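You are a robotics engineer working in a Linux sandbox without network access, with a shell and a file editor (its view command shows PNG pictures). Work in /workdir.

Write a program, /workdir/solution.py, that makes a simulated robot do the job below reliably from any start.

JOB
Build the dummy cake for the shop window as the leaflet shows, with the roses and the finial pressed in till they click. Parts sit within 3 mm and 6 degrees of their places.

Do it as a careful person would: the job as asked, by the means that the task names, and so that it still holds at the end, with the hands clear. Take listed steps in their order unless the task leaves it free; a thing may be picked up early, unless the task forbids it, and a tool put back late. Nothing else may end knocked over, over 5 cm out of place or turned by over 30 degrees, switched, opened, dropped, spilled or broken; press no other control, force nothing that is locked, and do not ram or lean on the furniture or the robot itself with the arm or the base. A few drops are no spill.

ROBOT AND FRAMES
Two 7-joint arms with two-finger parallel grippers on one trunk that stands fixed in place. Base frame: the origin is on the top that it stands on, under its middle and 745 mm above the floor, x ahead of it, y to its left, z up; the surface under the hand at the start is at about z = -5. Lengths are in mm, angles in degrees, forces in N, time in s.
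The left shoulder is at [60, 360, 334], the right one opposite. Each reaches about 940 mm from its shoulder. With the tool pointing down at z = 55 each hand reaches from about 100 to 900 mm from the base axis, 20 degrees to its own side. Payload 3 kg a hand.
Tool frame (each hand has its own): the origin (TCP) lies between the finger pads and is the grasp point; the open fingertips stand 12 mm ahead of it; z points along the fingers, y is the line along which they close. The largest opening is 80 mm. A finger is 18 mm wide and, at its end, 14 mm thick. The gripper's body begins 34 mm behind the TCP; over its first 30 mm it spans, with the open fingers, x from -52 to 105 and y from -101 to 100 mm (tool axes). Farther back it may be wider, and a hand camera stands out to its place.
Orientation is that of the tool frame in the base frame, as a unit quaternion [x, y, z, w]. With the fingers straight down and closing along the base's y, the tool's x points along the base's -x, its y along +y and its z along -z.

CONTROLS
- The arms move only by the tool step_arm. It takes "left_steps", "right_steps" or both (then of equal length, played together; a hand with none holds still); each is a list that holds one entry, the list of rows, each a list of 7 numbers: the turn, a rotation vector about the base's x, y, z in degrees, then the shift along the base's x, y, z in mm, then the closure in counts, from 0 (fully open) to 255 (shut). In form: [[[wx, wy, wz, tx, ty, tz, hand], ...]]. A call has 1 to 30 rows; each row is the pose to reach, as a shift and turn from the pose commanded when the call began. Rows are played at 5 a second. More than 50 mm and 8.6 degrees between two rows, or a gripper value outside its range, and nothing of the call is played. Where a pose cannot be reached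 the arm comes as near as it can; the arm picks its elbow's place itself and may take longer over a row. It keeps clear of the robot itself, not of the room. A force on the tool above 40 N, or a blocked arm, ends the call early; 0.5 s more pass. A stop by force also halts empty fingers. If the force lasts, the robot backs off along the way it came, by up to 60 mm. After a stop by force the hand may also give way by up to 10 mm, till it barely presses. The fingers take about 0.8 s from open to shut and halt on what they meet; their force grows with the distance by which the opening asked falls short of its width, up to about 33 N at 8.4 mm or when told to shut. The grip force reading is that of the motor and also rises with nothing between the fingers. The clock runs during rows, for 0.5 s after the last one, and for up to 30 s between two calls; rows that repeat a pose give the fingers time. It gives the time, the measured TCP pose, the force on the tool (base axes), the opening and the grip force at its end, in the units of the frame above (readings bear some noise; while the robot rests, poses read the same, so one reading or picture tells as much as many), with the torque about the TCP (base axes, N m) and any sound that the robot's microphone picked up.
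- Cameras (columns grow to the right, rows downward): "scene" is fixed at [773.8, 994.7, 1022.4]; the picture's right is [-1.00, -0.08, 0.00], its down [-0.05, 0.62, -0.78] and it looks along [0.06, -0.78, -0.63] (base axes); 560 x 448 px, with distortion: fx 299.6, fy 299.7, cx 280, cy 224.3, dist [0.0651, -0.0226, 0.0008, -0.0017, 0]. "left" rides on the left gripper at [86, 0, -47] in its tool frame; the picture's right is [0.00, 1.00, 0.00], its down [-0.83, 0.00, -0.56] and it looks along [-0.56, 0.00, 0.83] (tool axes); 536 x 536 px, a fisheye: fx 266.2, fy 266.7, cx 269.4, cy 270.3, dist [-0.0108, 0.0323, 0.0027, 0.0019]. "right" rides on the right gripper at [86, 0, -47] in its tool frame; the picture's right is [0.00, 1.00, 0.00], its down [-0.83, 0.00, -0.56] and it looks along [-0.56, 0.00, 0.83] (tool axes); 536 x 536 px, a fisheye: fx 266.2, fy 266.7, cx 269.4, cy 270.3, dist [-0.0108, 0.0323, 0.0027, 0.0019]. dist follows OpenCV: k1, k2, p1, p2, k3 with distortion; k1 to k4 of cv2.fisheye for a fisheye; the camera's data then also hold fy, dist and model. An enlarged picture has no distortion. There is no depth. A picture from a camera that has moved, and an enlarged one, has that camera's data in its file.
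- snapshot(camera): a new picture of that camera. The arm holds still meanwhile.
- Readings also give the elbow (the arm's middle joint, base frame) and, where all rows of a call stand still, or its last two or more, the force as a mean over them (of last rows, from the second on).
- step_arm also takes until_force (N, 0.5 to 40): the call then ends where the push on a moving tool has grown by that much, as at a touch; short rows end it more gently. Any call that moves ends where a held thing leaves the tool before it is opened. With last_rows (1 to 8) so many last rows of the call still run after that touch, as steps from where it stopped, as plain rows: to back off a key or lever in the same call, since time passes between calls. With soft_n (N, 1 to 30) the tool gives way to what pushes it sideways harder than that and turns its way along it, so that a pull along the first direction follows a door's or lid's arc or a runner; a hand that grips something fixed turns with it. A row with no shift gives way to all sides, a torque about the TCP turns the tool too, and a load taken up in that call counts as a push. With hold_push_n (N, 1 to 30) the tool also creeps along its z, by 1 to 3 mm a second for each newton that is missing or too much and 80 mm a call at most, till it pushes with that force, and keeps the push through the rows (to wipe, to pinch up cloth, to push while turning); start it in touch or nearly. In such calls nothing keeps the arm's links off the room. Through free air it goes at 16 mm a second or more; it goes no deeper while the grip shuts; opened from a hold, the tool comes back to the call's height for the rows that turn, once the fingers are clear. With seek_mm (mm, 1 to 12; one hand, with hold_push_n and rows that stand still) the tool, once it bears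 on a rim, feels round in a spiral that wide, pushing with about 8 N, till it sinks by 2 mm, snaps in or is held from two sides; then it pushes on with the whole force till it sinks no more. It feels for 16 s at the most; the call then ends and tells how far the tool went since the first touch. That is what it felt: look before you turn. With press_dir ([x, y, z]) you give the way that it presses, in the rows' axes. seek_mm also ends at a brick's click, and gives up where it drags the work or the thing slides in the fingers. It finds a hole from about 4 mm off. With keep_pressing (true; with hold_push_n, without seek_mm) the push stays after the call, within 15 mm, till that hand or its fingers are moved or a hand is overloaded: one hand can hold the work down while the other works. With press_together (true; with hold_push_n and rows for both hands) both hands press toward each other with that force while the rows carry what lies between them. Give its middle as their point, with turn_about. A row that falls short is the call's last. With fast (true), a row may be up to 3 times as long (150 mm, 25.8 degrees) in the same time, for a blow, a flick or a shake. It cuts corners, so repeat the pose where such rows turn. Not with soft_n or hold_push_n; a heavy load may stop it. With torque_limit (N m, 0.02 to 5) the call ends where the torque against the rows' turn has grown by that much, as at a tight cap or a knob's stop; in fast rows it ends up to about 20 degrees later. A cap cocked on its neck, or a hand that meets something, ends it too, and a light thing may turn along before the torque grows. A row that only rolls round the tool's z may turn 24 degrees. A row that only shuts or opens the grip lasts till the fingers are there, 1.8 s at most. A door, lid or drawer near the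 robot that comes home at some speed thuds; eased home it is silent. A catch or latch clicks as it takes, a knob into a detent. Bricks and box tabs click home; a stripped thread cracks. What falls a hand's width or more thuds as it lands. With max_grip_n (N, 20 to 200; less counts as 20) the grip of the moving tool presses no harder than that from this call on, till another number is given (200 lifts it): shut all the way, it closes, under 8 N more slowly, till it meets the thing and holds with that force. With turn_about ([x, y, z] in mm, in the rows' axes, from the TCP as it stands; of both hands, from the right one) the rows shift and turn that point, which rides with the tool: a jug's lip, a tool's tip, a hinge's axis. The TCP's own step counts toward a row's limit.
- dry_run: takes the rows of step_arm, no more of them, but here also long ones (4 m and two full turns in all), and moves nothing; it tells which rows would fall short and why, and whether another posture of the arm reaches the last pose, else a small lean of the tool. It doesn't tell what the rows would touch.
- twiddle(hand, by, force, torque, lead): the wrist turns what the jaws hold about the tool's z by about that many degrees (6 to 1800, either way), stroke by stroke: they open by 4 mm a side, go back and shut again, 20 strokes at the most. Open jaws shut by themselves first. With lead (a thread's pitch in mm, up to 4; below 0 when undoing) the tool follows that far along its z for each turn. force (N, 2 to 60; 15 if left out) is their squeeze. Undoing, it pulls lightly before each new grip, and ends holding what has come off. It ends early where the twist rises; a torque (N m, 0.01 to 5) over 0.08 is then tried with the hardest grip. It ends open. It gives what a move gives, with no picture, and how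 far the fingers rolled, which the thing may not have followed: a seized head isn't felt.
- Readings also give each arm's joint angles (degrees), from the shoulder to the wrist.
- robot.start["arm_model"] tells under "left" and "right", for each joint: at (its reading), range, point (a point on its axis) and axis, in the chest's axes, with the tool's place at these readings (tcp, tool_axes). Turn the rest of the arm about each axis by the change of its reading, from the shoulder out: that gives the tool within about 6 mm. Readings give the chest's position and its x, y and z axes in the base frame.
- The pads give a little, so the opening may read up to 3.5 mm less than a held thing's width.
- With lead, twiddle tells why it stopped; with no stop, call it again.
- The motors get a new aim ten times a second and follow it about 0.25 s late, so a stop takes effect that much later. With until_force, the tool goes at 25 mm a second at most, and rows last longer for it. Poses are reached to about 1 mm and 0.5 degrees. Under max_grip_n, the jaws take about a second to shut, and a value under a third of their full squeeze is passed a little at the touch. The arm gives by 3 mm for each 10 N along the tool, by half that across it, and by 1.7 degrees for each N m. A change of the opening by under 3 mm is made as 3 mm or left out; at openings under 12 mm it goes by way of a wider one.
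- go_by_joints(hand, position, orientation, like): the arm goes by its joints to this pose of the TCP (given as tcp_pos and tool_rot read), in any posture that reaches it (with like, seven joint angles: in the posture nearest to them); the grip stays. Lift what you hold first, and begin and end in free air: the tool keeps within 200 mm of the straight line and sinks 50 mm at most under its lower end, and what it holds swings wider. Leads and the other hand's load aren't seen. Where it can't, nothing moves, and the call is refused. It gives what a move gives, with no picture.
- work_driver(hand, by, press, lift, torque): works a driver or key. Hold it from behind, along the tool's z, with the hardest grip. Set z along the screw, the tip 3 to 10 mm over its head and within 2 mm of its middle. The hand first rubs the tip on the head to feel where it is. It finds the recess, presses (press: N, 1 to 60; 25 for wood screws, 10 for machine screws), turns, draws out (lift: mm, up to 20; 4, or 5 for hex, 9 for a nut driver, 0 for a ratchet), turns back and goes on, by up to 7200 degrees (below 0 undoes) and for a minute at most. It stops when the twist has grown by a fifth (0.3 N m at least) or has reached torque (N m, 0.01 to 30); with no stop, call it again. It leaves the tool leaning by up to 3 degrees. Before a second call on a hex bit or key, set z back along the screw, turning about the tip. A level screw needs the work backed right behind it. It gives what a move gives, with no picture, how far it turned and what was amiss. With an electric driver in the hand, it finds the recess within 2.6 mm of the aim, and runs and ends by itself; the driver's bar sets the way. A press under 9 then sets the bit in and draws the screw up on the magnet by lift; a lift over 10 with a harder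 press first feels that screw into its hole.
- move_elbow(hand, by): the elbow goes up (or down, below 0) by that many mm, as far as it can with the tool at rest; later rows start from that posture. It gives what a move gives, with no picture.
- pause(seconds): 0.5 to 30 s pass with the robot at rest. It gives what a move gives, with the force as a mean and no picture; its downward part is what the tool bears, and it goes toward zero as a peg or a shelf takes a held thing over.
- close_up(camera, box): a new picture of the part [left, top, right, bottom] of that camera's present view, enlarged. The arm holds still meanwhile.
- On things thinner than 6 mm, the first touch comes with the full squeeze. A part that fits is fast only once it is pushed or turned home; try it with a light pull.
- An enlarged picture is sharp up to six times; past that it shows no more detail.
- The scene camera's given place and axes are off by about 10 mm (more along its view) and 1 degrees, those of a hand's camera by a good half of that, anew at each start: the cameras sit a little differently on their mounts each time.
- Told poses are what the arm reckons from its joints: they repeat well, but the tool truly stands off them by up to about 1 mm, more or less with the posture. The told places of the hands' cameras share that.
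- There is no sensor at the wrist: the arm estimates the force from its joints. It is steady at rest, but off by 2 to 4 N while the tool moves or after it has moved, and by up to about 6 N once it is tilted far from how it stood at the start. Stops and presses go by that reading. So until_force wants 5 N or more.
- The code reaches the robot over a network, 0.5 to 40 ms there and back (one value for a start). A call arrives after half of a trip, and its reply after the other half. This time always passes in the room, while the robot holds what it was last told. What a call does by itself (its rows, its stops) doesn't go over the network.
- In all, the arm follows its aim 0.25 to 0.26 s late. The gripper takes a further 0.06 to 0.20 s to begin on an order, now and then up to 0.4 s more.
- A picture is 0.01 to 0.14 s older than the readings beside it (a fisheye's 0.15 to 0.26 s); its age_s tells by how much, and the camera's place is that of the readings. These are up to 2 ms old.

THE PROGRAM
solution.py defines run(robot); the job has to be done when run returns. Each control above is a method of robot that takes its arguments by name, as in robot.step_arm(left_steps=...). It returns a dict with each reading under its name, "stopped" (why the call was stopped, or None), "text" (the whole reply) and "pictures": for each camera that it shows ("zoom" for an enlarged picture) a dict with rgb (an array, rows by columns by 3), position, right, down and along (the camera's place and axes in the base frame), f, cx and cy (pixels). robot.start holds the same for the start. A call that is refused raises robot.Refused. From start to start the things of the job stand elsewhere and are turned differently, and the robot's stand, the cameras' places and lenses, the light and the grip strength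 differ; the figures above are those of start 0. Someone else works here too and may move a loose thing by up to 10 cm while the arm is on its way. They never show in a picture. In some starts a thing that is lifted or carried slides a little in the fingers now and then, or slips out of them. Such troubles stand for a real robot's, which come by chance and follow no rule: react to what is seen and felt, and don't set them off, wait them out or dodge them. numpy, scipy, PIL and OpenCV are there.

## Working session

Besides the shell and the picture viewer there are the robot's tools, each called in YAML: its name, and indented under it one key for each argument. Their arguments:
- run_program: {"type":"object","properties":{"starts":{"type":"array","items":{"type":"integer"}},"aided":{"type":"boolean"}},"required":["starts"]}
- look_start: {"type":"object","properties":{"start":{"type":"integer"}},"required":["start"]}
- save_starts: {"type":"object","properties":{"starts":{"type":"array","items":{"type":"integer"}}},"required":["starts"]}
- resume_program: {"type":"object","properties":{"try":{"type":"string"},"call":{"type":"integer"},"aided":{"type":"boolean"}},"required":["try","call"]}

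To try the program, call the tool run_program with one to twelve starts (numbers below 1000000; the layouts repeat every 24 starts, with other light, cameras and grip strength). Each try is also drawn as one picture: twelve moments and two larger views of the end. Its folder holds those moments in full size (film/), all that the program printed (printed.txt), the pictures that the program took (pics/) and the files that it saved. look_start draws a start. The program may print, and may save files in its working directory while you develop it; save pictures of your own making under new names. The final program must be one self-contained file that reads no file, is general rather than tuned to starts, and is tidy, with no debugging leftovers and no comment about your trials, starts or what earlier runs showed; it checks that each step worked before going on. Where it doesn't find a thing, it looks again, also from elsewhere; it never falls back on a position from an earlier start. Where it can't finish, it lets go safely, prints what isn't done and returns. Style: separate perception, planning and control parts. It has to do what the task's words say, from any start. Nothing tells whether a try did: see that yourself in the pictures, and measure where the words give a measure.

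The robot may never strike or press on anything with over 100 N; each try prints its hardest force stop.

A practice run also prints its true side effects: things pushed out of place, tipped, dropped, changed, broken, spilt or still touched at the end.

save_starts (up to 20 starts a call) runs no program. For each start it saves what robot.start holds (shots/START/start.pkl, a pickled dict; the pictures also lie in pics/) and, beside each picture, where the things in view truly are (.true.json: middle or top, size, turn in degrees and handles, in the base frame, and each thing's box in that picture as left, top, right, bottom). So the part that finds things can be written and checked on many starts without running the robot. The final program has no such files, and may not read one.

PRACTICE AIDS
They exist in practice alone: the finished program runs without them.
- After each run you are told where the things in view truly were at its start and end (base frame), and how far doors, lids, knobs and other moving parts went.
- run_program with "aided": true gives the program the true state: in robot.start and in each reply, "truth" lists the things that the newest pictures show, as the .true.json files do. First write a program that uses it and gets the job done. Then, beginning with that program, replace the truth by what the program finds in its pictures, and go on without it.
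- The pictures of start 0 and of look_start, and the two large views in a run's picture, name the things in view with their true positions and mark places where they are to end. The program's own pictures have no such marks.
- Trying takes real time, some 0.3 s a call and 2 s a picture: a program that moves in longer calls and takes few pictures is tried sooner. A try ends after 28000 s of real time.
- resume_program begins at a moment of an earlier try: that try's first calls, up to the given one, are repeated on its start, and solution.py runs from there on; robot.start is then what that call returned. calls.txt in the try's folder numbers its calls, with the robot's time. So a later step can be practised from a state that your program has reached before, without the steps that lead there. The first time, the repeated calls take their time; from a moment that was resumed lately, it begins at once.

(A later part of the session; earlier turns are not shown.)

```bash
cd /workdir && cat src/h_arm.py src/i_crew.py src/e_checks.py
```

```text
# ======================================================================================
# Control: one arm
# ======================================================================================

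class Setback(Exception):
    """A step did not go as planned; the builder looks again and tries anew."""


class Link:
    """The robot and its latest readings."""

    def __init__(self, robot):
        self.robot, self.readings, self.clicks = robot, robot.start, 0

    def call(self, control, **arguments):
        try:
            reply = getattr(self.robot, control)(**arguments)
        except self.robot.Refused as refusal:
            raise Setback(f"{control} was refused: {refusal}") from refusal
        if "time_s" in reply:
            self.readings = reply
        self.clicks += any(line.startswith("heard") and ("snap" in line or "click" in line)
                           for line in reply["text"].splitlines())
        return reply


def between(start, goal, step, turn_step=8.0):
    """Evenly spaced poses from start (left out) to goal."""
    shift, twist = goal[:3, 3] - start[:3, 3], turn_vector(goal[:3, :3] @ start[:3, :3].T)
    count = int(np.ceil(max(norm(shift) / step, norm(twist) / turn_step, 1)))
    shares = np.arange(1, count + 1)[:, None] / count
    return list(pose(turn_matrix(shares * twist) @ start[:3, :3], start[:3, 3] + shares * shift))


class Arm:
    def __init__(self, link, name):
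        start = link.robot.start
        self.link, self.name, self.side = link, name, 1 if name == "left" else -1
        self.chain = Chain(start["arm_model"][name],
                           pose(np.transpose(start["chest axes"]), start["chest position"]))
        self.camera, self.other = Camera(), None
        self.held = None        # the part between the fingers, in the tool's frame
        self.rest = pose(tool_down(self.side * 25), [420, self.side * 530, 380])
        self.lens = self.wide_view()
        self.lens_in_tool = inverse(self.pose) @ self.lens.told
        self.aim = self.pose    # the pose last commanded
        self.free_height = None
        self.aim_fingers(self.width)

    def reading(self, name):
        return np.array(self.link.readings[f"{self.name}_{name}"], float)

    @property
    def pose(self):
        return pose(Rotation.from_quat(self.reading("tool_rot")).as_matrix(), self.reading("tcp_pos"))

    @property
    def joints(self):
        return self.reading("joint angles")

    @property
    def force(self):
        return self.reading("ft_force")

    @property
    def width(self):
        return float(self.reading("gripper_width"))

    @property
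    def eye(self):
        return carry(self.pose, self.lens_in_tool[:3, 3])

    def play(self, poses, settle=0, **options):
        """Moves through the poses, a row each, and rests for some rows. Gives the reply of
        the last call, which is the first one that was stopped."""
        poses = list(poses) + [poses[-1]] * settle
        for first in range(0, len(poses), 30):
            batch = poses[first:first + 30]
            rows = [[*turn_vector(p[:3, :3] @ self.aim[:3, :3].T).tolist(),
                     *(p - self.aim)[:3, 3].tolist(), self.closure] for p in batch]
            reply = self.link.call("step_arm", **{f"{self.name}_steps": [rows]}, **options)
            fell_short = "out of reach" in reply["text"]
            self.aim = self.pose if fell_short or reply["stopped"] else batch[-1]
            if fell_short:
                raise Setback("the arm fell short")
            if self.held and (self.width < 3 or "left the tool" in reply["text"]):
                raise Setback(f"the {self.held.shape.name} slipped out of the fingers")
            if reply["stopped"]:
                break
        return reply

    def follow(self, poses, settle=0):
        """Like play, for free air: any stop is a setback."""
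        reply = self.play(poses, settle)
        if reply["stopped"]:
            raise Setback(reply["stopped"])

    def line(self, goal, step=40.0, settle=0):
        self.follow(between(self.aim, goal, step), settle)

    def dive(self, goal):
        """Goes straight down from free air, noting the height to come back to."""
        self.free_height = self.aim[2, 3]
        self.line(goal, step=10)

    def back_out(self):
        """Rises straight up to where the last dive began, unless that has been done."""
        height, self.free_height = self.free_height, None
        if height is not None:
            self.line(shifted(self.aim, (height - self.aim[2, 3]) * Z), step=10, settle=2)

    def feel(self, goal, force, step=2.0):
        """Creeps toward a goal. Tells whether a push of this force stopped it on the way."""
        return bool(self.play(between(self.aim, goal, step), until_force=force)["stopped"])

    def press(self, most=30.0):
        """Presses down harder and harder, giving way sideways, till something clicks."""
        start, rest, clicks = self.aim, self.force, self.link.clicks
        for _ in range(14):
            push = self.force - rest
            if self.link.clicks > clicks or push[2] > most:
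                break
            self.play([shifted(self.aim, [0.2 * push[0], 0.2 * push[1], -1.8])])
        self.line(pose(start[:3, :3], self.pose[:3, 3]), step=6)

    def aim_fingers(self, width):
        """Sets the opening that the fingers take with the next move."""
        self.closure = int(np.clip(round(255 * (1 - width / 80)), 0, 255))

    def fingers(self, width):
        self.aim_fingers(width)
        self.play([self.aim], settle=1)

    def open_wide(self):
        if self.width < 75:
            self.fingers(80)

    def sweep(self, postures, goal, settle=0):
        """Leads the tool along the way that it takes when the joints turn evenly from each
        posture to the next, and on to the exact goal."""
        ends = [self.joints, *postures]
        fine = np.vstack([np.linspace(a, b, int(abs(b - a).max() * 3) + 2) for a, b in zip(ends, ends[1:])])
        way = self.chain.forward(fine)[0]
        spans = np.maximum(norm(np.diff(way[:, :3, 3], axis=0)) / 44,
                           norm(turn_vector(way[1:, :3, :3] @ np.swapaxes(way[:-1, :3, :3], 1, 2))) / 7.3)
        run = np.r_[0, np.cumsum(spans)]
        marks = np.linspace(0, run[-1], int(np.ceil(run[-1])) + 1)[1:-1]
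        stops = [self.aim, *way[np.searchsorted(run, marks)], goal]
        self.follow([p for a, b in zip(stops, stops[1:]) for p in between(a, b, 48, 8.2)], settle)

    def restore(self, posture):
        """Brings the elbow back to a planned posture if it has wandered, the tool at rest."""
        if abs(self.joints - posture).max() > 14:
            here = self.aim
            self.link.call("go_by_joints", hand=self.name, position=here[:3, 3].tolist(),
                           orientation=Rotation.from_matrix(here[:3, :3]).as_quat().tolist(),
                           like=posture.tolist())

    def wide_view(self):
        return View(self.link.call("snapshot", camera=self.name)["pictures"][self.name], self.camera)

    def close_view(self, centre, radius):
        """An enlarged picture of a ball of space."""
        frame = self.pose @ self.lens_in_tool @ self.camera.mount
        rim = centre + ring(radius, [0, 90, 180, 270]) @ frame_along(centre - frame[:3, 3], frame[:3, 0]).T
        pixels = self.lens.project(rim, frame)
        low = np.clip(pixels.min(0), 0, self.lens.size - 41)
        high = np.clip(pixels.max(0), low + 40, self.lens.size - 1)
        reply = self.link.call("close_up", camera=self.name, box=np.r_[low, high].round().astype(int).tolist())
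        return View(reply["pictures"]["zoom"], self.camera,
                    [hull for arm in (self, self.other) for hull in finger_hulls(arm.pose, arm.width)])

    def viewpoint(self, rotation, eye):
        """The tool's pose that puts the camera at the given place."""
        return pose(rotation, eye - rotation @ self.lens_in_tool[:3, 3])


# ======================================================================================
# Control: moving about and looking
# ======================================================================================

def needed(result, lack):
    if result is None:
        raise Setback(lack)
    return result


class Crew:
    """Both arms, and what they have found out about the table."""

    def __init__(self, robot):
        self.link = Link(robot)
        self.arms = left, right = [Arm(self.link, name) for name in ("left", "right")]
        left.other, right.other = right, left
        self.scene = self.planner = None
        self.surveys = 0

    @staticmethod
    def fly(arm, tools):
        """Takes an arm, high over the bare table, to the first of these poses that it reaches."""
        postures, costs = arm.chain.solve(np.array(tools))
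        k = needed(next(iter(np.nonzero(np.isfinite(costs))[0]), None), "a viewpoint is out of reach")
        arm.sweep([postures[k]], tools[k], settle=2)
        arm.restore(postures[k])

    def go(self, move, settle=2):
        """Takes an arm and its load to a planned pose by a clear route."""
        arm = needed(move, "no clear pose").arm
        arm.sweep(needed(self.planner.route(move), "no clear route"), move.tool, settle)
        arm.restore(move.posture)

    def park(self, arm):
        if norm((arm.aim - arm.rest)[:3, 3]) < 5:
            return
        if self.planner:
            self.go(Move(arm, arm.rest, arm.chain.solve(arm.rest)[0][0]), settle=0)
        else:
            self.fly(arm, [arm.rest])

    def set_up(self):
        """Finds the kit, calibrates the hands' cameras on it and finds the loose parts."""
        left, right = self.arms
        self.surveys += 1
        self.fly(right, [pose(tool_down(0, 20), [600, -140, 380])])
        kit = needed(sight_kit(right.wide_view()), "the bottom tier is not in sight")
        wide, rings, tiles = [], [], []
        for arm in right, left:
            bearing = heading(kit.centre - arm.chain.shoulder)
            for eye in kit.at(np.array([[0, 380, 350], [40, 120, 350]]) * [1, arm.side, 1]):
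                self.fly(arm, [arm.viewpoint(tool_down(kit.yaw, 18 - 3 * k), eye - ring(30 * k, bearing))
                               for k in range(6)])
                wide.append(arm.wide_view())
                rings.append(arm.close_view(kit.centre, 115))
                tiles += [arm.close_view(middle, 165)
                          for middle in kit.at(grid([-120, 110], [135 * arm.side, 390 * arm.side], [-75]))]
            for yaw, roll, pitch in (70, -15, 0), (0, 20, -15), (-75, -20, 10), (-155, 0, 0):
                rotations = (turn(Z, bearing) @ turn(X, roll * arm.side) @ turn(Y, pitch - np.arange(0, 50, 10))
                             @ tool_down(yaw * arm.side))
                self.fly(arm, [arm.viewpoint(r, kit.centre - r @ [-84, 0, 267]) for r in rotations])
                rings.append(arm.close_view(kit.centre, 115))
            self.park(arm)
        kit = needed(calibrate(rings, kit), "the pictures of the bottom tier do not agree")
        self.scene = Scene(kit, Leaflet(wide, kit))
        self.planner = Planner(self.scene)
        self.scene.update(tiles)

    def look_round(self, point, radius=130):
        """Looks at the surroundings of a point on the table from two sides."""
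        kit, views = self.scene.kit, []
        point = np.r_[point[:2], kit.ground(point) + 10]
        arm = min(self.arms, key=lambda a: norm(a.chain.shoulder - point) + 0.2 * norm(a.eye - point))
        self.park(arm.other)
        for _ in range(2):
            self.go(self.planner.overlook(arm, point, [view.position for view in views]))
            arm.open_wide()
            views.append(arm.close_view(point, radius))
        self.scene.update(views)
        note('looked', kit.local(point).round(), len(self.scene.loose), self.scene.missing())

    def search(self, last_seen):
        """Looks over the table, the nearest patch first, till no part is missing."""
        patches = self.scene.kit.at(grid([-130, 130], np.linspace(-480, 480, 6), [0]))
        for patch in sorted(patches, key=lambda p: norm(p - last_seen)):
            if not self.scene.missing():
                break
            with suppress(Setback):
                self.look_round(patch, 160)


# ======================================================================================
# Perception: held parts and their places
# ======================================================================================

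def smoothed(view, point):
    return blur(np.sqrt(view.rgb + np.float32(30)), max(0.7, 0.15 * view.px_per_mm(point)))


def contrast(view, image, points, across):
    """For each row of points: how plainly the picture changes across them."""
    inner, outer = (sample(image, view.project(points + side * across)) for side in (-1, 1))
    return np.sqrt(norm(inner - outer)).mean(1)


def anchor(view, marks, reach=2.5):
    """Shifts a picture's camera sideways till things of known place show where they should.
    That takes the arm's own error out of what is measured near them."""
    points, across, _ = map(np.concatenate, zip(*(outline_points(mark, view.position) for mark in marks)))
    axes, image = frame_along(points.mean(0) - view.position)[:, :2], smoothed(view, points[0])

    def score(shifts, _):
        return (contrast(view, image, points + (shifts @ axes.T)[:, None], 0.25 * across)
                * (1 - 0.06 * (norm(shifts) / reach) ** 2))

    steps = np.linspace(-reach, reach, 21)
    view.told = shifted(view.told, -axes @ climb(score, grid(steps, steps), [0.1, 0.04], keep=4)[0])


def fit_rings(view, frame, scale, rings):
    """Turns and shifts a frame in its plane till the picture shows a threefold pattern of
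    rings (pairs of centres and a radius) in it. None if they do not stand out."""
    spokes, image = ring(1, np.arange(0, 360, 18)), smoothed(view, frame[:3, 3])
    points = scale * np.vstack([centre + radius * spokes for centres, radius in rings for centre in centres])
    across = np.tile(spokes, (len(points) // len(spokes), 1))

    def frames(rows):
        return frame @ pose(turn(Z, rows[:, 2]), rows * [1, 1, 0])

    def score(rows, spread):
        moved = frames(rows)
        steps = max(0.3, 1.5 * spread) * across @ np.swapaxes(moved[:, :3, :3], 1, 2)
        return contrast(view, image, carry(moved, points), steps)

    rows = grid(np.arange(-3, 4, 1.5), np.arange(-3, 4, 1.5), np.arange(-60, 60, 2))
    best = climb(score, rows, np.geomspace(0.8, 0.05, 7), keep=6)[:1]
    clarity = score(best, 0.3)[0] / np.median(score(rows[::7], 0.3))
    note('rings', clarity.round(2), best[0])
    return frames(best)[0] if clarity > 1.5 else None


def top_face(tier, view):
    """The frame of the middle tier's sockets, or None."""
    rings = (UPPER_GOLD_SOCKETS, SOCKET_RING), (UPPER_GOLD_SOCKETS, PILLAR_HOLE), (YELLOW_SOCKETS, SOCKET_RING)
    return fit_rings(view, shifted(tier.frame, tier.shape.seat * tier.axis), tier.shape.scale, rings)


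def underside(tier, view):
    """The frame of the holes under the top tier, or None."""
    return fit_rings(view, tier.frame, tier.shape.scale, [(UPPER_GOLD_SOCKETS, PILLAR_HOLE)])


def visible(view, part):
    """The pixels in which a part near its place can show: those that no finger covers."""
    return view.clear_of([hull for hull in view.blinds
                          if norm(hull.mean(0) - view.position) < norm(part.centre - view.position) + 5])


def fit_held(part, tool, view):
    """The place of a gripped part, which may have slid and pivoted between the pads, by the
    hand's own camera. Also gives the share of its outline that the picture bears out."""
    pads, closing = carry(tool, PAD_MIDDLE), tool[:3, 1]
    height, mask = (pads - part.foot) @ part.axis, visible(view, part)

    def belief(new):
        return np.r_[(new.at(height) - part.at(height)) / 2, (new.at(height) - pads) @ closing]

    best = part, 0.0
    for rotation in turn(closing, [0, -12, 12, -25, 25]):
        start = part.carried(pose(rotation, pads - rotation @ pads))
        best = max(best, refine(start, [view], [mask], 3.5, belief), key=lambda fit: fit[1])
        if best[1] > 0.75:
            break
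    return best


def cross_check(part, eye, view):
    """Corrects a part's place, as measured from one viewpoint, by a picture from another.
    What that picture cannot tell, its depth, is taken from the first measurement."""
    first, second = unit(part.centre - eye), unit(part.centre - view.position)
    settled = unit(second - 0.8 * first * (first @ second))

    def belief(new):
        changes = np.array([new.centre - part.centre, (new.axis - part.axis) * 60])
        return np.r_[2 * changes.ravel(), 20 * changes @ settled]

    return refine(part, [view], [visible(view, part)], 3, belief)


def fit_placed(part, view):
    """The true place of a part that should stand as given, and the share of its outline seen."""
    sunk = [] if part.shape.is_tier else [h for h, z in zip(part.hulls(1), part.shape.z) if z < part.shape.seat - 1]
    sight = unit(part.centre - view.position)

    def belief(new):
        return np.r_[new.foot - part.foot, 20 * (new.foot - part.foot) @ sight, 60 * (new.axis - part.axis)]

    return refine(part, [view], [visible(view, part) & view.clear_of(sunk)], 3, belief)
```

```bash
cd /workdir && cat src/a_geometry.py src/b_kit.py src/f_chain.py
```

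```text
"""Builds the three-tier window cake in the order of its leaflet.

Lengths are in mm and angles in degrees. A pose is a 4 x 4 matrix. The sections are:
geometry, the kit's shapes, perception, planning and control.
"""
from contextlib import suppress
from copy import copy
from dataclasses import dataclass, field, replace
from functools import cache
from itertools import product

import cv2
import numpy as np
from scipy.optimize import least_squares
from scipy.spatial.transform import Rotation

# ======================================================================================
# Geometry
# ======================================================================================

X, Y, Z = np.eye(3)


def norm(v):
    return np.sqrt(np.square(v).sum(-1))


def unit(v):
    v = np.asarray(v, float)
    return v / np.maximum(norm(v), 1e-9)[..., None]


def turn(axis, degrees):
    """Rotation matrix about an axis; a stack of them for an array of angles."""
    vectors = np.radians(np.asarray(degrees, float))[..., None] * unit(axis)
    return Rotation.from_rotvec(vectors.reshape(-1, 3)).as_matrix().reshape(*vectors.shape, 3)


def turn_vector(matrix):
    return Rotation.from_matrix(matrix).as_rotvec(degrees=True)


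def turn_matrix(vector):
    return Rotation.from_rotvec(vector, degrees=True).as_matrix()


def angle_between(a, b):
    return np.degrees(np.arccos(np.clip((unit(a) * unit(b)).sum(-1), -1, 1)))


def swing(a, b):
    """The smallest rotation that takes direction a to direction b."""
    axis = np.cross(a, b)
    return turn(axis if norm(axis) > 1e-6 else frame_along(a)[:, 0], angle_between(a, b))


def frame_along(z, x=(0.8, 0.53, 0.28)):
    """Axes (as columns) with the given z, and x as near to the given one as can be."""
    z = unit(z)
    y = unit(np.cross(z, x))
    return np.stack([np.cross(y, z), y, np.broadcast_to(z, y.shape)], -1)


def pose(rotation=np.eye(3), position=(0, 0, 0)):
    rotation, position = np.asarray(rotation), np.asarray(position)
    out = np.zeros((*np.broadcast_shapes(rotation.shape[:-2], position.shape[:-1]), 4, 4))
    out[..., :3, :3], out[..., :3, 3], out[..., 3, 3] = rotation, position, 1
    return out


def inverse(frame):
    back = np.swapaxes(frame[..., :3, :3], -1, -2)
    return pose(back, -(back @ frame[..., :3, 3:])[..., 0])


def shifted(frame, shift):
    return pose(frame[..., :3, :3], frame[..., :3, 3] + shift)


def carry(frame, points):
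    """Points given in a frame, in its parent's axes; a stack of frames gives a stack."""
    origin = frame[:3, 3] if frame.ndim == 2 else frame[..., None, :3, 3]
    return np.asarray(points) @ np.swapaxes(frame[..., :3, :3], -1, -2) + origin


def ring(radius, degrees, height=0.0):
    a = np.radians(np.asarray(degrees, float))
    return np.stack(np.broadcast_arrays(radius * np.cos(a), radius * np.sin(a), height), -1)


def heading(v):
    return np.degrees(np.arctan2(v[..., 1], v[..., 0]))


def grid(*axes):
    return np.stack(np.meshgrid(*axes, indexing="ij"), -1).reshape(-1, len(axes)).astype(float)


def climb(score, guesses, spreads, keep=12, brood=20):
    """Improves rows of parameters by random steps of shrinking spread. Gives the kept rows,
    the best first. score takes the rows and the present spread."""
    random = np.random.default_rng(0)
    for spread in spreads:
        best = guesses[np.argsort(-score(guesses, spread))[:keep]]
        young = np.repeat(best, brood, axis=0)
        guesses = np.vstack([best, young + spread * random.normal(size=young.shape)])
    return best


def tool_down(yaw=0.0, pitch=0.0):
    """Fingers down, camera toward the robot; pitch raises the camera's side."""
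    return turn(Z, yaw) @ turn(Y, pitch) @ np.diag([-1.0, 1.0, -1.0])


# ======================================================================================
# The kit. Its sizes share one scale factor, which is measured at each start.
# ======================================================================================

COLOURS = ["white", "green", "pink", "yellow", "gold", "icing", "trim"]


@dataclass(eq=False)
class Shape:
    """A solid of revolution. Each row of the outline is a height over the foot, a radius,
    and the colour of the surface from there to the next row."""
    name: str
    outline: list
    sink: float = 0.0       # how much of the foot goes into a socket; of a tier, its top face
    scale: float = 1.0

    def __post_init__(self):
        self.z, self.r = self.scale * np.array([row[:2] for row in self.outline], float).T
        self.z = self.z + 0.002 * np.arange(len(self.z))     # so that every band is a cone
        self.colours = np.array([COLOURS.index(row[2]) for row in self.outline[:-1]])
        self.length, self.radius = self.z[-1], self.r.max()
        self.seat = self.sink * self.scale
        self.is_rose, self.is_tier = "rose" in self.name, "tier" in self.name

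    def radius_at(self, z):
        return np.interp(z, self.z, self.r, left=0, right=0)

    def distance(self, z, r):
        """How far the points at these heights and radii lie outside; below 0 inside."""
        rise, flare = np.diff(self.z), np.diff(self.r)
        dz, dr = z[..., None] - self.z[:-1], r[..., None] - self.r[:-1]
        share = np.clip((dz * rise + dr * flare) / (rise ** 2 + flare ** 2), 0, 1)
        gap = np.hypot(dz - share * rise, dr - share * flare).min(-1)
        return np.where(r < self.radius_at(z), -gap, gap)

    def cast(self, origins, rays):
        """How far each ray runs till it meets the surface (or infinity), and the band it meets."""
        (ox, oy, oz), (dx, dy, dz) = (np.moveaxis(v, -1, 0)[..., None] for v in (origins, rays))
        slope = np.diff(self.r) / np.diff(self.z)
        p, q = slope * dz, self.r[:-1] + slope * (oz - self.z[:-1])
        square = (q * dx - p * ox) ** 2 + (q * dy - p * oy) ** 2 - (ox * dy - oy * dx) ** 2
        run = (p * q - ox * dx - oy * dy - np.sqrt(abs(square))) / (dx * dx + dy * dy - p * p + 1e-12)
        z = oz + run * dz
        run = np.where((square > 0) & (z >= self.z[:-1]) & (z <= self.z[1:]), run, np.inf)
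        return run.min(-1), run.argmin(-1)


def rose(colour):
    return Shape(colour + " rose", [
        (0, 0, "white"), (0, 1.15, "white"), (2.1, 2.47, "white"), (12.7, 2.47, "green"),
        (12.7, 5.8, "green"), (16.9, 10, "green"), (16.9, 9.4, colour), (25.5, 11.2, colour),
        (30, 8.6, colour), (32.2, 4, colour), (32.2, 0, None)], sink=12.7)


def tier(name, plate, body, top, post, length):
    return Shape(name, [
        (0, 0, "trim"), (0, plate, "trim"), (7.5, plate, "trim"), (7.5, body, "trim"),
        (27, body, "icing"), (top - 4, body, "icing"), (top - 1.2, body - 1.2, "icing"),
        (top, body - 4, "icing"), (top, post, "icing"), (length - 1.5, post, "icing"),
        (length, post - 1.5, "icing"), (length, 0, None)], sink=top)


def socket(name, hole):
    return Shape(name, [(0, 0, "gold"), (0, 7.2, "gold"), (0, hole, "trim"), (0, 0, None)])


SHAPES = [
    socket("rose socket", 2.7), socket("pillar socket", 4.2),
    rose("pink"), rose("yellow"),
    Shape("pillar", [
        (0, 0, "white"), (0, 2, "white"), (2.3, 3.83, "white"), (13.8, 3.83, "gold"),
        (13.8, 9.62, "gold"), (17.9, 9.62, "gold"), (19.9, 7.88, "gold"), (57.4, 7.88, "gold"),
        (59.3, 9.62, "gold"), (63.1, 9.62, "gold"), (63.1, 3.85, "white"), (65.3, 3.85, "white"),
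        (69, 1.8, "white"), (69, 0, None)], sink=13.8),
    Shape("finial", [
        (0, 0, "gold"), (0, 13.6, "gold"), (23, 13.6, "gold"), (26.6, 4.9, "gold"),
        (30.7, 4.9, "white"), (36.5, 11.4, "white"), (39, 12.7, "white"), (44, 12.7, "white"),
        (46.5, 11.5, "white"), (56.7, 3, "white"), (62.6, 0.9, "white"), (62.6, 0, None)]),
    tier("middle tier", 76.2, 68.2, 52.6, 7.8, 77.3),
    tier("top tier", 48.8, 41.8, 46.9, 7.4, 66.6),
]
COUNTS = {"pink rose": 6, "yellow rose": 3, "pillar": 6, "finial": 1,
          "middle tier": 1, "top tier": 1}

# The bottom tier, its board and the rack are one piece. Its frame lies in the middle of
# the bottom tier's top face, with y toward the rack.
PINK_SOCKETS = ring(90, np.arange(30, 360, 60))
GOLD_SOCKETS = ring(54.8, [180, 60, -60])
UPPER_GOLD_SOCKETS = ring(33.15, [180, 60, -60])        # in the middle tier's top face
YELLOW_SOCKETS = ring(54.15, [0, 120, -120])
SOCKET_RING, PILLAR_HOLE, PILLAR_HEIGHT = 7.2, 4.2, 49.0
RACK_SOCKETS = grid([-78.3, 0, 83.2], 171.2 + 50.85 * np.arange(5), [-59.9])
RACK_TAKES_PILLAR = np.isin(np.arange(15), [0, 1, 2, 3, 4, 9])
BOTTOM_TIER = Shape("bottom tier", [
    (0, 0, "trim"), (0, 122, "trim"), (7, 122, "trim"), (7, 112, "trim"), (13, 112, "trim"),
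    (13, 108, "icing"), (75.4, 108, "icing"), (75.4, 0, None)])
# Opposite corners of the blocks that loose parts can lie on.
TABLE = np.array([[-700, -618, -130], [228, 618, -89.5]])
BOARD = np.array([[-131.3, -410, -89.5], [160, 410, -75.4]])
RACK = np.array([[-105, 148, -75.4], [110, 398, -59.9]])


@dataclass(eq=False)
class Part:
    """A shape at a place: the middle of its foot and the direction from there to its top."""
    shape: Shape
    foot: np.ndarray
    axis: np.ndarray
    merit: float = 0.0      # how plainly the pictures showed it

    def at(self, z):
        return self.foot + np.multiply.outer(z, self.axis)

    @property
    def centre(self):
        return self.at(self.shape.length / 2)

    @property
    def frame(self):
        return pose(frame_along(self.axis), self.foot)

    def carried(self, frame):
        return Part(self.shape, carry(frame, self.foot), frame[:3, :3] @ self.axis)

    def distance(self, points):
        """How far points lie outside the part; below 0 inside."""
        z = (points - self.foot) @ self.axis
        return self.shape.distance(z, norm(points - self.at(z)))

    def overlaps(self, other):
        z = np.linspace(0.1, 0.9, 9) * self.shape.length
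        return (other.distance(self.at(z)) < self.shape.radius_at(z) - 5).any()

    def hulls(self, margin=0.0):
        """The corner points of convex pieces that together make up the part."""
        circles = carry(self.frame, ring(self.shape.r[:, None] + margin, np.arange(0, 360, 10),
                                         self.shape.z[:, None]))
        return list(np.concatenate([circles[:-1], circles[1:]], 1))


def over(block, points):
    return ((points[..., :2] >= block[0, :2]) & (points[..., :2] <= block[1, :2])).all(-1)


class Kit:
    """Where the fixed part of the kit stands and how large everything is."""

    def __init__(self, centre, yaw, scale):
        self.centre, self.yaw, self.scale = np.array(centre, float), yaw, scale
        self.frame = pose(turn(Z, yaw), centre)
        self.shapes = {s.name: replace(s, scale=scale) for s in SHAPES}
        self.table = TABLE / [scale, scale, 1]
        self.bottom_tier = Part(replace(BOTTOM_TIER, scale=scale), self.at(BOARD[1] * Z), Z)

    def at(self, points):
        return carry(self.frame, self.scale * np.asarray(points, float))

    def local(self, points):
        return carry(inverse(self.frame), points) / self.scale

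    def ground(self, points):
        """The height of the table, the board or the rack under each point."""
        p = self.local(points)
        rows, columns = (abs(p[..., i:i + 1] - np.unique(RACK_SOCKETS[:, i])).min(-1) for i in (0, 1))
        on_rack = over(RACK, p) & (np.hypot(rows, columns) > PILLAR_HOLE)
        heights = np.where(on_rack, RACK[1, 2], np.where(over(BOARD, p), BOARD[1, 2], TABLE[1, 2]))
        return self.centre[2] + self.scale * heights


# ======================================================================================
# Planning: the arms' kinematics
# ======================================================================================

class Chain:
    """Forward and inverse kinematics of one arm, for many postures at once."""

    MARGINS = np.array([[15, 15], [15, 15], [15, 15], [32, 9], [15, 15], [15, 15], [16, 16]])

    def __init__(self, model, chest):
        self.at, self.chest = np.array(model["at"]), chest
        self.points, self.axes = np.array(model["point"]), unit(model["axis"])
        self.tool = pose(Rotation.from_matrix(np.transpose(model["tool_axes"])).as_matrix(),
                         model["tcp"])
        self.low, self.high = (np.array(model["range"]) + self.MARGINS * [1, -1]).T
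        self.shoulder = carry(chest, self.points[0])

    def forward(self, joints):
        """For rows of joint angles: the tool's poses, the joints' places and their axes."""
        angles = np.radians(np.atleast_2d(joints) - self.at)[..., None, None]
        rotation = np.tile(self.chest[:3, :3], (len(angles), 1, 1))
        origin, places, axes = self.chest[:3, 3], [], []
        for i, (point, axis) in enumerate(zip(self.points, self.axes)):
            places.append(rotation @ point + origin)
            axes.append(rotation @ axis)
            k = np.cross(np.eye(3), axis)
            rotation = rotation @ (np.eye(3) + np.sin(angles[:, i]) * k
                                   + (1 - np.cos(angles[:, i])) * (k @ k))
            origin = places[-1] - rotation @ point
        return pose(rotation, origin) @ self.tool, np.stack(places, 1), np.stack(axes, 1)

    def plain_posture(self, goals):
        """First guesses: the elbow up, the arm and the wrist turned toward each goal."""
        joints = np.tile([0.0, 20, 0, 115, 0, 50, 0], (len(goals), 1))
        joints[:, 0] = heading(goals[:, :3, 3] - 150 * goals[:, :3, 2] - self.shoulder) * self.axes[0, 2]
        tools, _, axes = self.forward(joints)
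        rest = np.swapaxes(tools[:, :3, :3], 1, 2) @ goals[:, :3, :3]
        roll = np.degrees(np.arctan2(rest[:, 1, 0] - rest[:, 0, 1], rest[:, 0, 0] + rest[:, 1, 1]))
        joints[:, 6] = roll * np.sign(axes[0, 6] @ tools[0, :3, 2])
        return joints

    def converge(self, goals, joints):
        """Newton's method with the upper arm's twist held. Also gives a cost for each posture,
        which is infinite where the goal is missed or a joint comes too near its end."""
        joints, free = joints.copy(), [0, 1, 3, 4, 5, 6]
        for _ in range(16):
            tools, places, axes = self.forward(joints)
            twist = turn_vector(goals[:, :3, :3] @ np.swapaxes(tools[:, :3, :3], 1, 2))
            error = np.hstack([(goals - tools)[:, :3, 3] / 300, np.radians(twist)])
            if norm(error).max() < 1e-4:
                break
            rates = np.concatenate([np.cross(axes, tools[:, None, :3, 3] - places) / 300, axes], 2)[:, free]
            normal = rates @ np.swapaxes(rates, 1, 2) + 1e-3 * np.eye(6)
            step = np.linalg.solve(normal, rates @ error[..., None])[..., 0]
            joints[:, free] += np.degrees(step / np.maximum(1, abs(step).max(1) / 0.45)[:, None])
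        middle = (self.low + self.high) / 2
        joints = (joints - middle + 180) % 360 - 180 + middle
        spare = np.minimum(joints - self.low, self.high - joints).min(1)
        cost = abs(joints[:, 2]) / 20 + np.maximum(0, 1 - spare / 12)
        return joints, np.where((norm(error) < 3e-3) & (spare > 0), cost, np.inf)

    def lifted(self, joints, level):
        """The posture with the tool raised to a level: straight up, or else from the shoulder."""
        tool = self.forward(joints)[0]
        rise = max(0, level - tool[0, 2, 3])
        raised, cost = self.converge(shifted(tool, rise * Z), joints[None])
        if np.isfinite(cost[0]):
            return raised[0]
        return joints - np.eye(7)[1] * np.degrees(rise / norm(tool[0, :3, 3] - self.shoulder))

    def solve(self, goals):
        """The most comfortable posture for each goal, and its cost."""
        goals = np.reshape(goals, (-1, 4, 4))
        seeds = self.plain_posture(goals)
        joints, cost = self.converge(goals, seeds)
        for twist in (30, -30):
            todo = np.nonzero(np.isinf(cost))[0]
            if len(todo):
                joints[todo], cost[todo] = self.converge(
                    goals[todo], seeds[todo] + twist * np.array([-0.7, 0, 1, 0, 0, 0, 0]))
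        return joints, cost
```

```bash
cd /workdir && cat src/d_parts.py
```

```text
# ======================================================================================
# Perception: fitting the parts' shapes to pictures
# ======================================================================================

# A picture's evidence has a layer for each colour, then six for edges of six directions.
EDGES = len(COLOURS)


def finger_hulls(tool, width):
    """The pads and shanks of a hand's fingers as convex solids."""
    pad = grid([-9, 9], [0, 14], [-6, 12.4])
    shank = np.vstack([grid([-9, 9], [4, 14], [-6]), grid([-10.5, 10.5], [0, 26.5], [-26, -40])])
    return [carry(tool, (solid + width / 2 * Y) * [1, side, 1])
            for solid in (pad, shank) for side in (1, -1)]


def wood_colour(view, kit, clear, px_per_mm):
    """The colour of the wood round each pixel: a median over the same surface."""
    size = np.maximum(view.size * min(1.0, 0.4 / px_per_mm), 16).astype(int).tolist()
    small = cv2.resize(view.rgb, size, interpolation=cv2.INTER_AREA)
    table = grid(*np.linspace(*kit.table[:, :2], 30).T, kit.table[1:, 2])
    surfaces = (view.clear_of([kit.at(grid(*block.T)) for block in (BOARD, RACK)])
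                + view.clear_of([kit.at(table)]))
    neutral = (np.indices(size[::-1]).sum(0) % 2 * 255).astype(np.uint8)[..., None]
    wood = np.zeros_like(view.rgb)
    for surface in np.unique(surfaces):
        pure = cv2.resize(255 * clear * (surfaces == surface), size, interpolation=cv2.INTER_AREA) > 220
        padded = np.pad(np.where(pure[..., None], small, neutral), [(14, 14), (14, 14), (0, 0)], "reflect")
        median = cv2.resize(cv2.medianBlur(padded, 29)[14:-14, 14:-14], view.size.tolist())
        wood = np.where(surfaces[..., None] == surface, median, wood)
    return wood.astype(np.float32)


def balanced(rgb, white):
    """The red, green and blue planes without the camera's colour cast."""
    red, green, blue = np.moveaxis(rgb / white.astype(np.float32), -1, 0) + 8
    green = np.where(rgb[..., 1] > 248, np.maximum(green, blue), green)
    return np.where(rgb[..., 0] > 248, np.maximum(red, green), red), green, blue


def colour_evidence(view, kit, clear):
    """For each pixel and layer: a vote between -100 (no) and 100 (yes)."""
    px = view.px_per_mm(view.on_plane(view.size / 2, kit.at(BOARD[1])))
    softness = max(0.7, 0.25 * px)
    red, green, blue = balanced(blur(view.rgb.astype(np.float32), softness), view.camera.white)
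    r, g, b = balanced(wood_colour(view, kit, clear, px), view.camera.white)

    def most(wood):
        return cv2.dilate(wood, disc(max(1, 1.5 * px)))

    def least(*votes):
        return np.min(votes, axis=0)

    warm, rich = np.log(red / green), np.log(green / blue)
    warmer, richer = warm - most(np.log(r / g)), rich - most(np.log(g / b))
    darker = np.log(g / green)
    odd = np.minimum((norm(np.dstack([0.5 * darker, 2 * warmer, richer])) - 0.3) / 0.15, 0)
    leafy = least((-warm - 0.12) / 0.12, (green - red - 5) / 5)
    white = least((0.2 - np.hypot(1.3 * warm, rich)) / 0.08, (blue - 1.1 * most(b) - 12) / 15)
    pink = least((0.5 * red + blue - 1.5 * green - most(np.maximum(0.5 * r + b - 1.5 * g, 0)) - 10) / 10,
                 (warm - 0.1) / 0.08, (0.3 - rich) / 0.1)
    sunny = np.max([(green - blue - 1.15 * most(g - b) - 12) / 12, (richer - 0.65) / 0.3,
                    (warmer - 0.28 * np.maximum(richer, 0) - 0.02 - 3 / g) / 0.04], axis=0)
    sunny = least(sunny, (rich - 0.25) / 0.1)
    gold = least(np.maximum(sunny, odd), -leafy, -pink)
    icing = least((0.3 - np.hypot(2.2 * warm, rich)) / 0.1, (green - 70) / 20)
    votes = [white, leafy, least(np.maximum(pink, odd - 0.3), -leafy, -sunny, -white),
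             least(gold, -white), np.maximum(gold, np.minimum(white, 0.4)), icing, 0 * icing]

    down, right = np.gradient(np.log(np.dstack([red, green, blue]) + 15), axis=(0, 1))
    doubled = ((right + 1j * down) ** 2).sum(2) * (softness / 0.07) ** 2
    doubled = doubled / np.maximum(np.sqrt(abs(doubled)), abs(doubled) / 1.8 + 1e-6)
    cosine, sine = blur(doubled.real, 0.35 * px), blur(doubled.imag, 0.35 * px)
    votes += [np.maximum(c * cosine + s * sine, -0.2) - 0.3 for c, s, _ in ring(1, np.arange(0, 360, 60)).tolist()]
    return np.dstack([np.clip(100 * vote, -100, 100).astype(np.int8) for vote in votes])


@cache
def samples(shape, count=384):
    """For every 5 degrees between a shape's axis and the line of sight: points spread evenly
    over what shows of it and along its edges, their colours (EDGES on an edge), the edges'
    directions, and the area (mm2) that all of them stand for."""
    table, step = [], shape.radius / 40
    for angle in np.radians(np.arange(0, 181, 5) + 0.01):
        toward = np.array([np.sin(angle), 0, np.cos(angle)])
        up, half = np.cross(toward, Y), shape.length / 2 * toward[0] + shape.radius + 3 * step
        across, along = np.arange(-43, 44) * step, np.arange(-half, half, step)
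        origins = shape.length / 2 * Z + 100 * toward + across[:, None, None] * Y + along[:, None] * up
        runs, bands = shape.cast(origins, -toward)
        seen = np.isfinite(runs)
        drawing = (seen * (shape.colours[bands] + 1)).astype(np.float32)
        rim = drawing > cv2.erode(drawing, disc(1))
        directions = heading(np.dstack(np.gradient(blur(drawing, 1.5))))[seen]
        colours = np.where(rim, EDGES, shape.colours[bands])[seen]
        weights = np.select([colours == EDGES, colours == COLOURS.index("white")], [7, 2], 1) * step ** 2
        order = np.argsort(colours, kind="stable")
        shares = (0.5 + np.arange(count) * (5 ** 0.5 - 1) / 2) % 1
        picks = order[np.searchsorted(np.cumsum(weights[order]), shares * weights.sum())]
        points = origins[seen] - runs[seen, None] * toward - shape.length / 2 * Z
        table.append((points[picks], colours[picks], directions[picks], weights.sum()))
    return tuple(np.array(column) for column in zip(*table))


class Matcher:
    """Compares guesses at a shape's place with the evidence in some pictures. A guess is a
    row that holds the centre and then the axis, as long as half the shape."""

    def __init__(self, shape, views, masks):
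        self.shape, self.views, self.masks = shape, views, masks

    def votes(self, guesses, count):
        """For each guess: the sum of the votes for it and the area (mm2) that could vote."""
        points, colours, directions, areas = samples(self.shape)
        centres, axes = guesses[:, :3], unit(guesses[:, 3:])
        total, shown = np.zeros((2, len(guesses)))
        for view, mask in zip(self.views, self.masks):
            toward = view.position - centres
            k, frames = np.round(angle_between(toward, axes) / 5).astype(int), frame_along(axes, toward)
            pixels = view.project(carry(pose(frames, centres), points[k, :count]))
            x, y = np.moveaxis(np.clip(pixels + 0.5, 0, view.size - 1).astype(int), -1, 0)
            roll = heading(view.project(centres + frames[..., 1]) - view.project(centres))
            layers = colours[k, :count]
            layers = layers + (layers == EDGES) * ((roll[:, None] - directions[k, :count] + 375).astype(int) // 30 % 6)
            total += areas[k] * (view.evidence[y, x, layers] * mask[y, x]).mean(1) / 100
            shown += areas[k] * mask[y, x].mean(1)
        return total, shown

    def best(self, guesses, penalty, spread=3.0):
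        """The best part near the guesses, the votes for it and the area that voted."""
        def score(rows, spread):
            rows[:, 3:] = unit(rows[:, 3:]) * self.shape.length / 2
            return self.votes(rows, 64 if spread > 1 else 192)[0] - penalty(rows) * len(self.views)

        rows = climb(score, guesses, np.geomspace(spread, 1.1, 6), keep=24, brood=10)
        slides = np.linspace(-0.3, 0.3, 9)[:, None] * np.r_[rows[0, 3:], 0, 0, 0]
        ways = [climb(score, start, np.geomspace(1, 0.15, 8), keep=5, brood=14)[0]
                for start in (rows, rows[0] * [1, 1, 1, -1, -1, -1] + slides)]
        total, shown = self.votes(np.array(ways), 384)
        k = np.argmax(total - penalty(np.array(ways)) * len(self.views))
        return Part(self.shape, ways[k][:3] - ways[k][3:], unit(ways[k][3:])), total[k], shown[k]


def hover(shape, kit, guesses):
    """How far each guess floats over what it would lie on."""
    centres, axes = guesses[:, :3], unit(guesses[:, 3:])
    if shape.is_tier:
        under = ring(shape.radius, np.arange(0, 360, 15), -shape.length / 2)
    else:
        z = np.linspace(0.05, shape.length - 0.05, 20)
        under = np.column_stack([0.95 * shape.radius_at(z), 0 * z, z - shape.length / 2])
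    points = carry(pose(frame_along(axes, [1e-4, 0, -1]), centres), under)
    return (points[..., 2] - kit.ground(points)).min(1)


def guesses_on_ray(shape, kit, eye, ray, count=1500):
    """Ways in which a shape can rest so that a line of sight passes through it."""
    random = np.random.default_rng(0)
    axes = random.normal(size=(count, 3))
    axes[::2, 2] *= 0.2
    axes[::5] = 0.03 * axes[::5] + Z
    axes = unit(0.06 * axes + Z if shape.is_tier else axes)
    offsets = (axes * (shape.length / 2 - random.uniform(0.15, 0.95, (count, 1)) * shape.length)
               + random.normal(size=(count, 3)) * shape.radius / 4)
    guesses = np.hstack([eye + ray * (kit.ground(eye) - eye[2]) / ray[2] + offsets, axes])
    for _ in range(3):
        guesses[:, :3] -= hover(shape, kit, guesses)[:, None] * ray / ray[2]
    return guesses


def outline_points(part, eye):
    """Points on the outlines and colour borders that show from a viewpoint, the directions
    across them, and how far each can be trusted (petals and trimmings are irregular)."""
    shape, spacing = part.shape, part.shape.radius / 14
    frame = pose(frame_along(part.axis, eye - part.foot), part.foot)
    eye, points, tangents = carry(inverse(frame), eye), [], []
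    for z, r, rise, flare in zip(shape.z, shape.r, np.diff(shape.z), np.diff(shape.r)):
        angles = np.linspace(0, 360, int(2 * np.pi * r / spacing), endpoint=False)
        points += list(ring(r, angles, z))
        tangents += list(ring(1, angles + 90))
        cosine = (r + flare / rise * (eye[2] - z)) / eye[0]
        if abs(cosine) < 1:
            for side, share in product((1, -1), np.arange(spacing / 2, rise, spacing) / rise):
                angle = side * np.degrees(np.arccos(cosine))
                points.append(ring(r + share * flare, angle, z + share * rise))
                tangents.append(ring(flare, angle, rise))
    points = np.array(points)
    across = unit(np.cross(tangents, points - eye))
    runs, bands = shape.cast(eye, unit(points + np.c_[[0.02, -0.02]][..., None] * across - eye))
    runs, colours = np.minimum(runs - norm(points - eye), 100), shape.colours[bands]
    shows = (runs.max(0) > -0.2) & ((colours[0] != colours[1]) | (runs.max(0) > 1.5))
    rough = np.isin(colours, [COLOURS.index(name) for name in ("pink", "yellow")]) | (runs > 1.5)
    trust = np.where(rough.all(0), 0.15, 1.0)
    return carry(frame, points[shows]), across[shows] @ frame[:3, :3].T, trust[shows]


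def edge_offsets(view, points, across, reach):
    """How far along the given directions (mm) the picture's edges lie from the points."""
    step = min(0.7 / view.px_per_mm(points[0]), reach / 4)
    offsets = np.arange(-reach - 2 * step, reach + 2.5 * step, step)
    along = np.cross(across, unit(points - view.position))[:, None]
    line = points[:, None] + offsets[:, None] * across[:, None]
    strips = sum(sample(view.rgb, view.project(line + k * step * along)).astype(np.float32)
                 for k in (-4, -2, 0, 2, 4))
    strips = cv2.GaussianBlur(np.sqrt(strips + 150), (5, 1), 1.0)
    return ridge(norm(np.gradient(strips, axis=1)), offsets, np.exp(-(offsets / reach) ** 2))


def refine(part, views, masks, reach, belief=None):
    """Moves a part till its outline lies on the pictures' edges. belief turns the part's foot
    and axis into further errors. Also gives the share of the outline that found an edge."""
    half = part.shape.length / 2

    def moved(x):
        rotation = turn_matrix(np.degrees(part.frame[:3, :2] @ x[3:] / half))
        return pose(rotation, part.centre + x[:3] - rotation @ part.centre)

    for span in np.geomspace(reach, 0.6, 6):
        lines = []
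        for view, mask in zip(views, masks):
            points, across, trust = outline_points(part, view.position)
            x, y = np.clip(view.project(points) + 0.5, 0, view.size - 1).astype(int).T
            points, across, trust = (a[mask[y, x] > 0] for a in (points, across, trust))
            if len(points):
                grain = 0.08 + 0.7 / view.px_per_mm(part.centre)
                offsets, strength = edge_offsets(view, points, across, max(span, 3 * grain))
                lines.append((points, across, offsets, trust, np.minimum(strength / 0.3, 1),
                              np.full(len(points), max(grain, span / 4))))
        if not lines:
            return part, 0.0
        points, across, offsets, trust, strength, grain = map(np.concatenate, zip(*lines))

        def misses(x):
            return (((carry(moved(x), points) - points) * across).sum(1) - offsets) / grain

        def errors(x):
            miss, new = misses(x), part.carried(moved(x))
            return np.r_[trust * strength * np.sign(miss) * np.sqrt(np.log1p(miss ** 2)), 0.2 * x / span,
                         belief(new) if belief else []]

        x = least_squares(errors, np.zeros(5), max_nfev=12).x
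        share = np.average((abs(misses(x)) < 1.5) * strength, weights=trust)
        part = part.carried(moved(x))
    return part, share


class Leaflet:
    """The leaflet leans back on its stand between the robot and the cake."""

    LEAN, HEIGHT = 30, 1.85     # its height is counted in half widths

    def __init__(self, views, kit):
        level = kit.at(TABLE[1])[2] + 4.5
        across = np.r_[np.linspace(-0.95, 0.95, 16), [1] * 8, [-1] * 8]
        up = np.r_[[0] * 16, np.tile(np.linspace(10, 160, 8), 2)]
        shades = [np.log(blur(view.rgb[..., 2].astype(np.float32), 0.7) + 10) for view in views]

        def frames(rows):
            return pose(turn(Z, rows[:, 2] / 3) @ turn(Y, -self.LEAN), np.insert(rows[:, :2], 2, level, 1))

        def contrast(rows, spread):
            total = 0
            inner, outer = (carry(frames(rows), (across * rows[:, 3:] + np.trunc(across) * out)[..., None] * Y
                                  + (up - (up == 0) * out)[:, None] * Z) for out in (-3 * spread, 3 * spread))
            for view, shade in zip(views, shades):
                step = sample(shade, view.project(inner)) - sample(shade, view.project(outer))
                total += (np.clip(step, -0.3, 1.2) * (norm(view.project(outer) - view.middle) < 265)).sum(1)
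            return total

        rows = grid(np.arange(-330, -120, 12), np.arange(-195, 200, 15), np.arange(-75, 76, 12), [205])
        rows += [*kit.centre[:2], 3 * kit.yaw, 0]
        best = climb(contrast, rows, np.geomspace(7, 0.7, 14))[:1]
        self.contrast = contrast(best, 1)[0] / len(across) / len(views)
        self.frame, self.half_width = frames(best)[0], best[0, 3]
        self.stand = pose(turn(Z, best[0, 2] / 3), self.frame[:3, 3])
        sides = np.linspace(-self.half_width - 3, self.half_width + 3, 12)
        heights = np.linspace(-3, self.HEIGHT * self.half_width, 12)
        self.corners = np.vstack([carry(self.frame, grid([0], sides, heights)),
                                  carry(self.stand, grid([-220], sides, [0]))])


class Scene:
    """What is known of the table: the fixed things, the loose parts and the built ones."""

    SURE = 0.25         # the least mean vote for a part
    NEAREST = 200       # the robot's own foot reaches nearly this far ahead

    def __init__(self, kit, leaflet):
        self.kit, self.leaflet, self.loose, self.built = kit, leaflet, [], []

    def missing(self):
        names = [part.shape.name for part in self.loose + self.built]
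        return [name for name, count in COUNTS.items() if names.count(name) < count]

    def on_table(self, point):
        return point[0] > self.NEAREST and over(self.kit.table + [[0, 20, 0], [10, -20, 0]], self.kit.local(point))

    def mask(self, view, leave_out=None):
        """The pixels of a picture in which nothing known stands."""
        known = [self.kit.bottom_tier] + [p for p in self.loose + self.built
                                          if view.shows(p.centre, -p.shape.length * view.px_per_mm(p.centre) - 200)]
        fixed = [*view.blinds, self.leaflet.corners]
        if view.evidence is None:
            view.evidence = colour_evidence(view, self.kit, view.clear_of(fixed + [h for p in known for h in p.hulls()]))
        return view.clear_of(fixed + [h for p in known if p is not leave_out for h in p.hulls(0.5)])

    def matcher(self, shape, views, point, leave_out=None):
        """A matcher that uses, from each viewpoint, the picture that shows a point best."""
        chosen = []
        for view in sorted(views, key=lambda v: -v.px_per_mm(point)
                           * (1 + 2 * v.shows(point, 35 * v.px_per_mm(point)))):
            if view.shows(point) and all(norm(view.position - v.position) > 20 for v in chosen):
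                chosen.append(view)
        return Matcher(shape, chosen[:3], [self.mask(view, leave_out) for view in chosen[:3]])

    def resting(self, matcher, guesses, spread=3.0):
        """The best resting part near the guesses, or None if the pictures hardly show one."""
        shape = matcher.shape
        area = samples(shape)[3].mean()

        def penalty(rows):
            gap = hover(shape, self.kit, rows)
            on_its_tip = (shape.name == "pillar") & (rows[:, 5] < -0.9 * shape.length / 2)
            return area * 0.01 * (np.where(gap < 0, -gap, np.minimum(gap, 3 + 0.3 * gap)) + 30 * on_its_tip)

        part, votes, shown = matcher.best(guesses, penalty, spread)
        share = votes / max(shown, 0.4 * area * len(matcher.views), 1)
        if shape.is_tier and share > 0.1:
            part, share = refine(part, matcher.views, matcher.masks, 4,
                                 lambda p: 5 * hover(shape, self.kit, np.r_[p.centre, p.axis][None]))
            share -= 0.15
        part.merit = share ** 2 * votes / len(matcher.views or [0])
        part.share = share
        return part if share > self.SURE and self.on_table(part.centre) else None

    def refit(self, part, views):
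        """A known part as new pictures show it: itself if they do not show its place,
        None if it is gone."""
        matcher = self.matcher(part.shape, views, part.centre, leave_out=part)
        guess = np.r_[part.centre, part.centre - part.foot][None]
        if matcher.votes(guess, 384)[1][0] < 0.4 * samples(part.shape)[3].mean():
            return part
        return self.resting(matcher, guess, spread=1.5)

    def update(self, views):
        """Brings the loose parts into line with new pictures."""
        for part in list(self.loose):
            new = self.refit(part, views)
            self.loose.remove(part)
            self.loose += [new] if new else []
        self.discover(views)

    def seeds(self, view, colour, size):
        """Unexplained patches of a colour over the table: strength, picture and pixel."""
        mask = self.mask(view)
        px = view.px_per_mm(view.on_plane(view.size / 2, self.kit.at(BOARD[1])))
        votes = np.where(mask, view.evidence[..., COLOURS.index(colour)], -100)
        patches = blur(votes.astype(np.float32), size * px)
        for pixel in peaks(patches, min(2 * size * px, 12), 0.0)[:30]:
            if self.on_table(view.on_plane(pixel, self.kit.at(BOARD[1]))):
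                yield patches[int(pixel[1]), int(pixel[0])] * px, view, pixel

    def discover(self, views):
        """Adds the parts that the pictures show and that are not known yet."""
        for colour, size, names in (("icing", 16, ["middle tier", "top tier"]),
                                    ("pink", 3, ["pink rose"]),
                                    ("green", 2, ["pink rose", "yellow rose"]),
                                    ("gold", 3, ["yellow rose", "pillar", "finial"]),
                                    ("white", 1.5, ["yellow rose", "pillar", "finial"])):
            tried, shapes = [], [self.kit.shapes[name] for name in names]
            seeds = [seed for view in views for seed in self.seeds(view, colour, size)]
            for _, view, pixel in sorted(seeds, key=lambda seed: -seed[0]):
                point = view.on_plane(pixel, self.kit.at(RACK[1]))
                if (len(tried) > 10 or any(norm(point - p) < 6 + 2 * size for p in tried)
                        or not self.mask(view)[int(pixel[1]), int(pixel[0])]):
                    continue
                found = [self.resting(self.matcher(shape, views, point),
                                      guesses_on_ray(shape, self.kit, view.position, view.rays(pixel)))
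                         for shape in shapes]
                part = max(filter(None, found), key=lambda p: p.merit, default=None)
                if part is None or any(part.overlaps(other) for other in self.loose + self.built):
                    tried.append(point)
                    continue
                self.loose.append(part)
                for view in views:
                    if part.shape.is_tier and view.shows(part.centre, -100):
                        view.evidence = None
```

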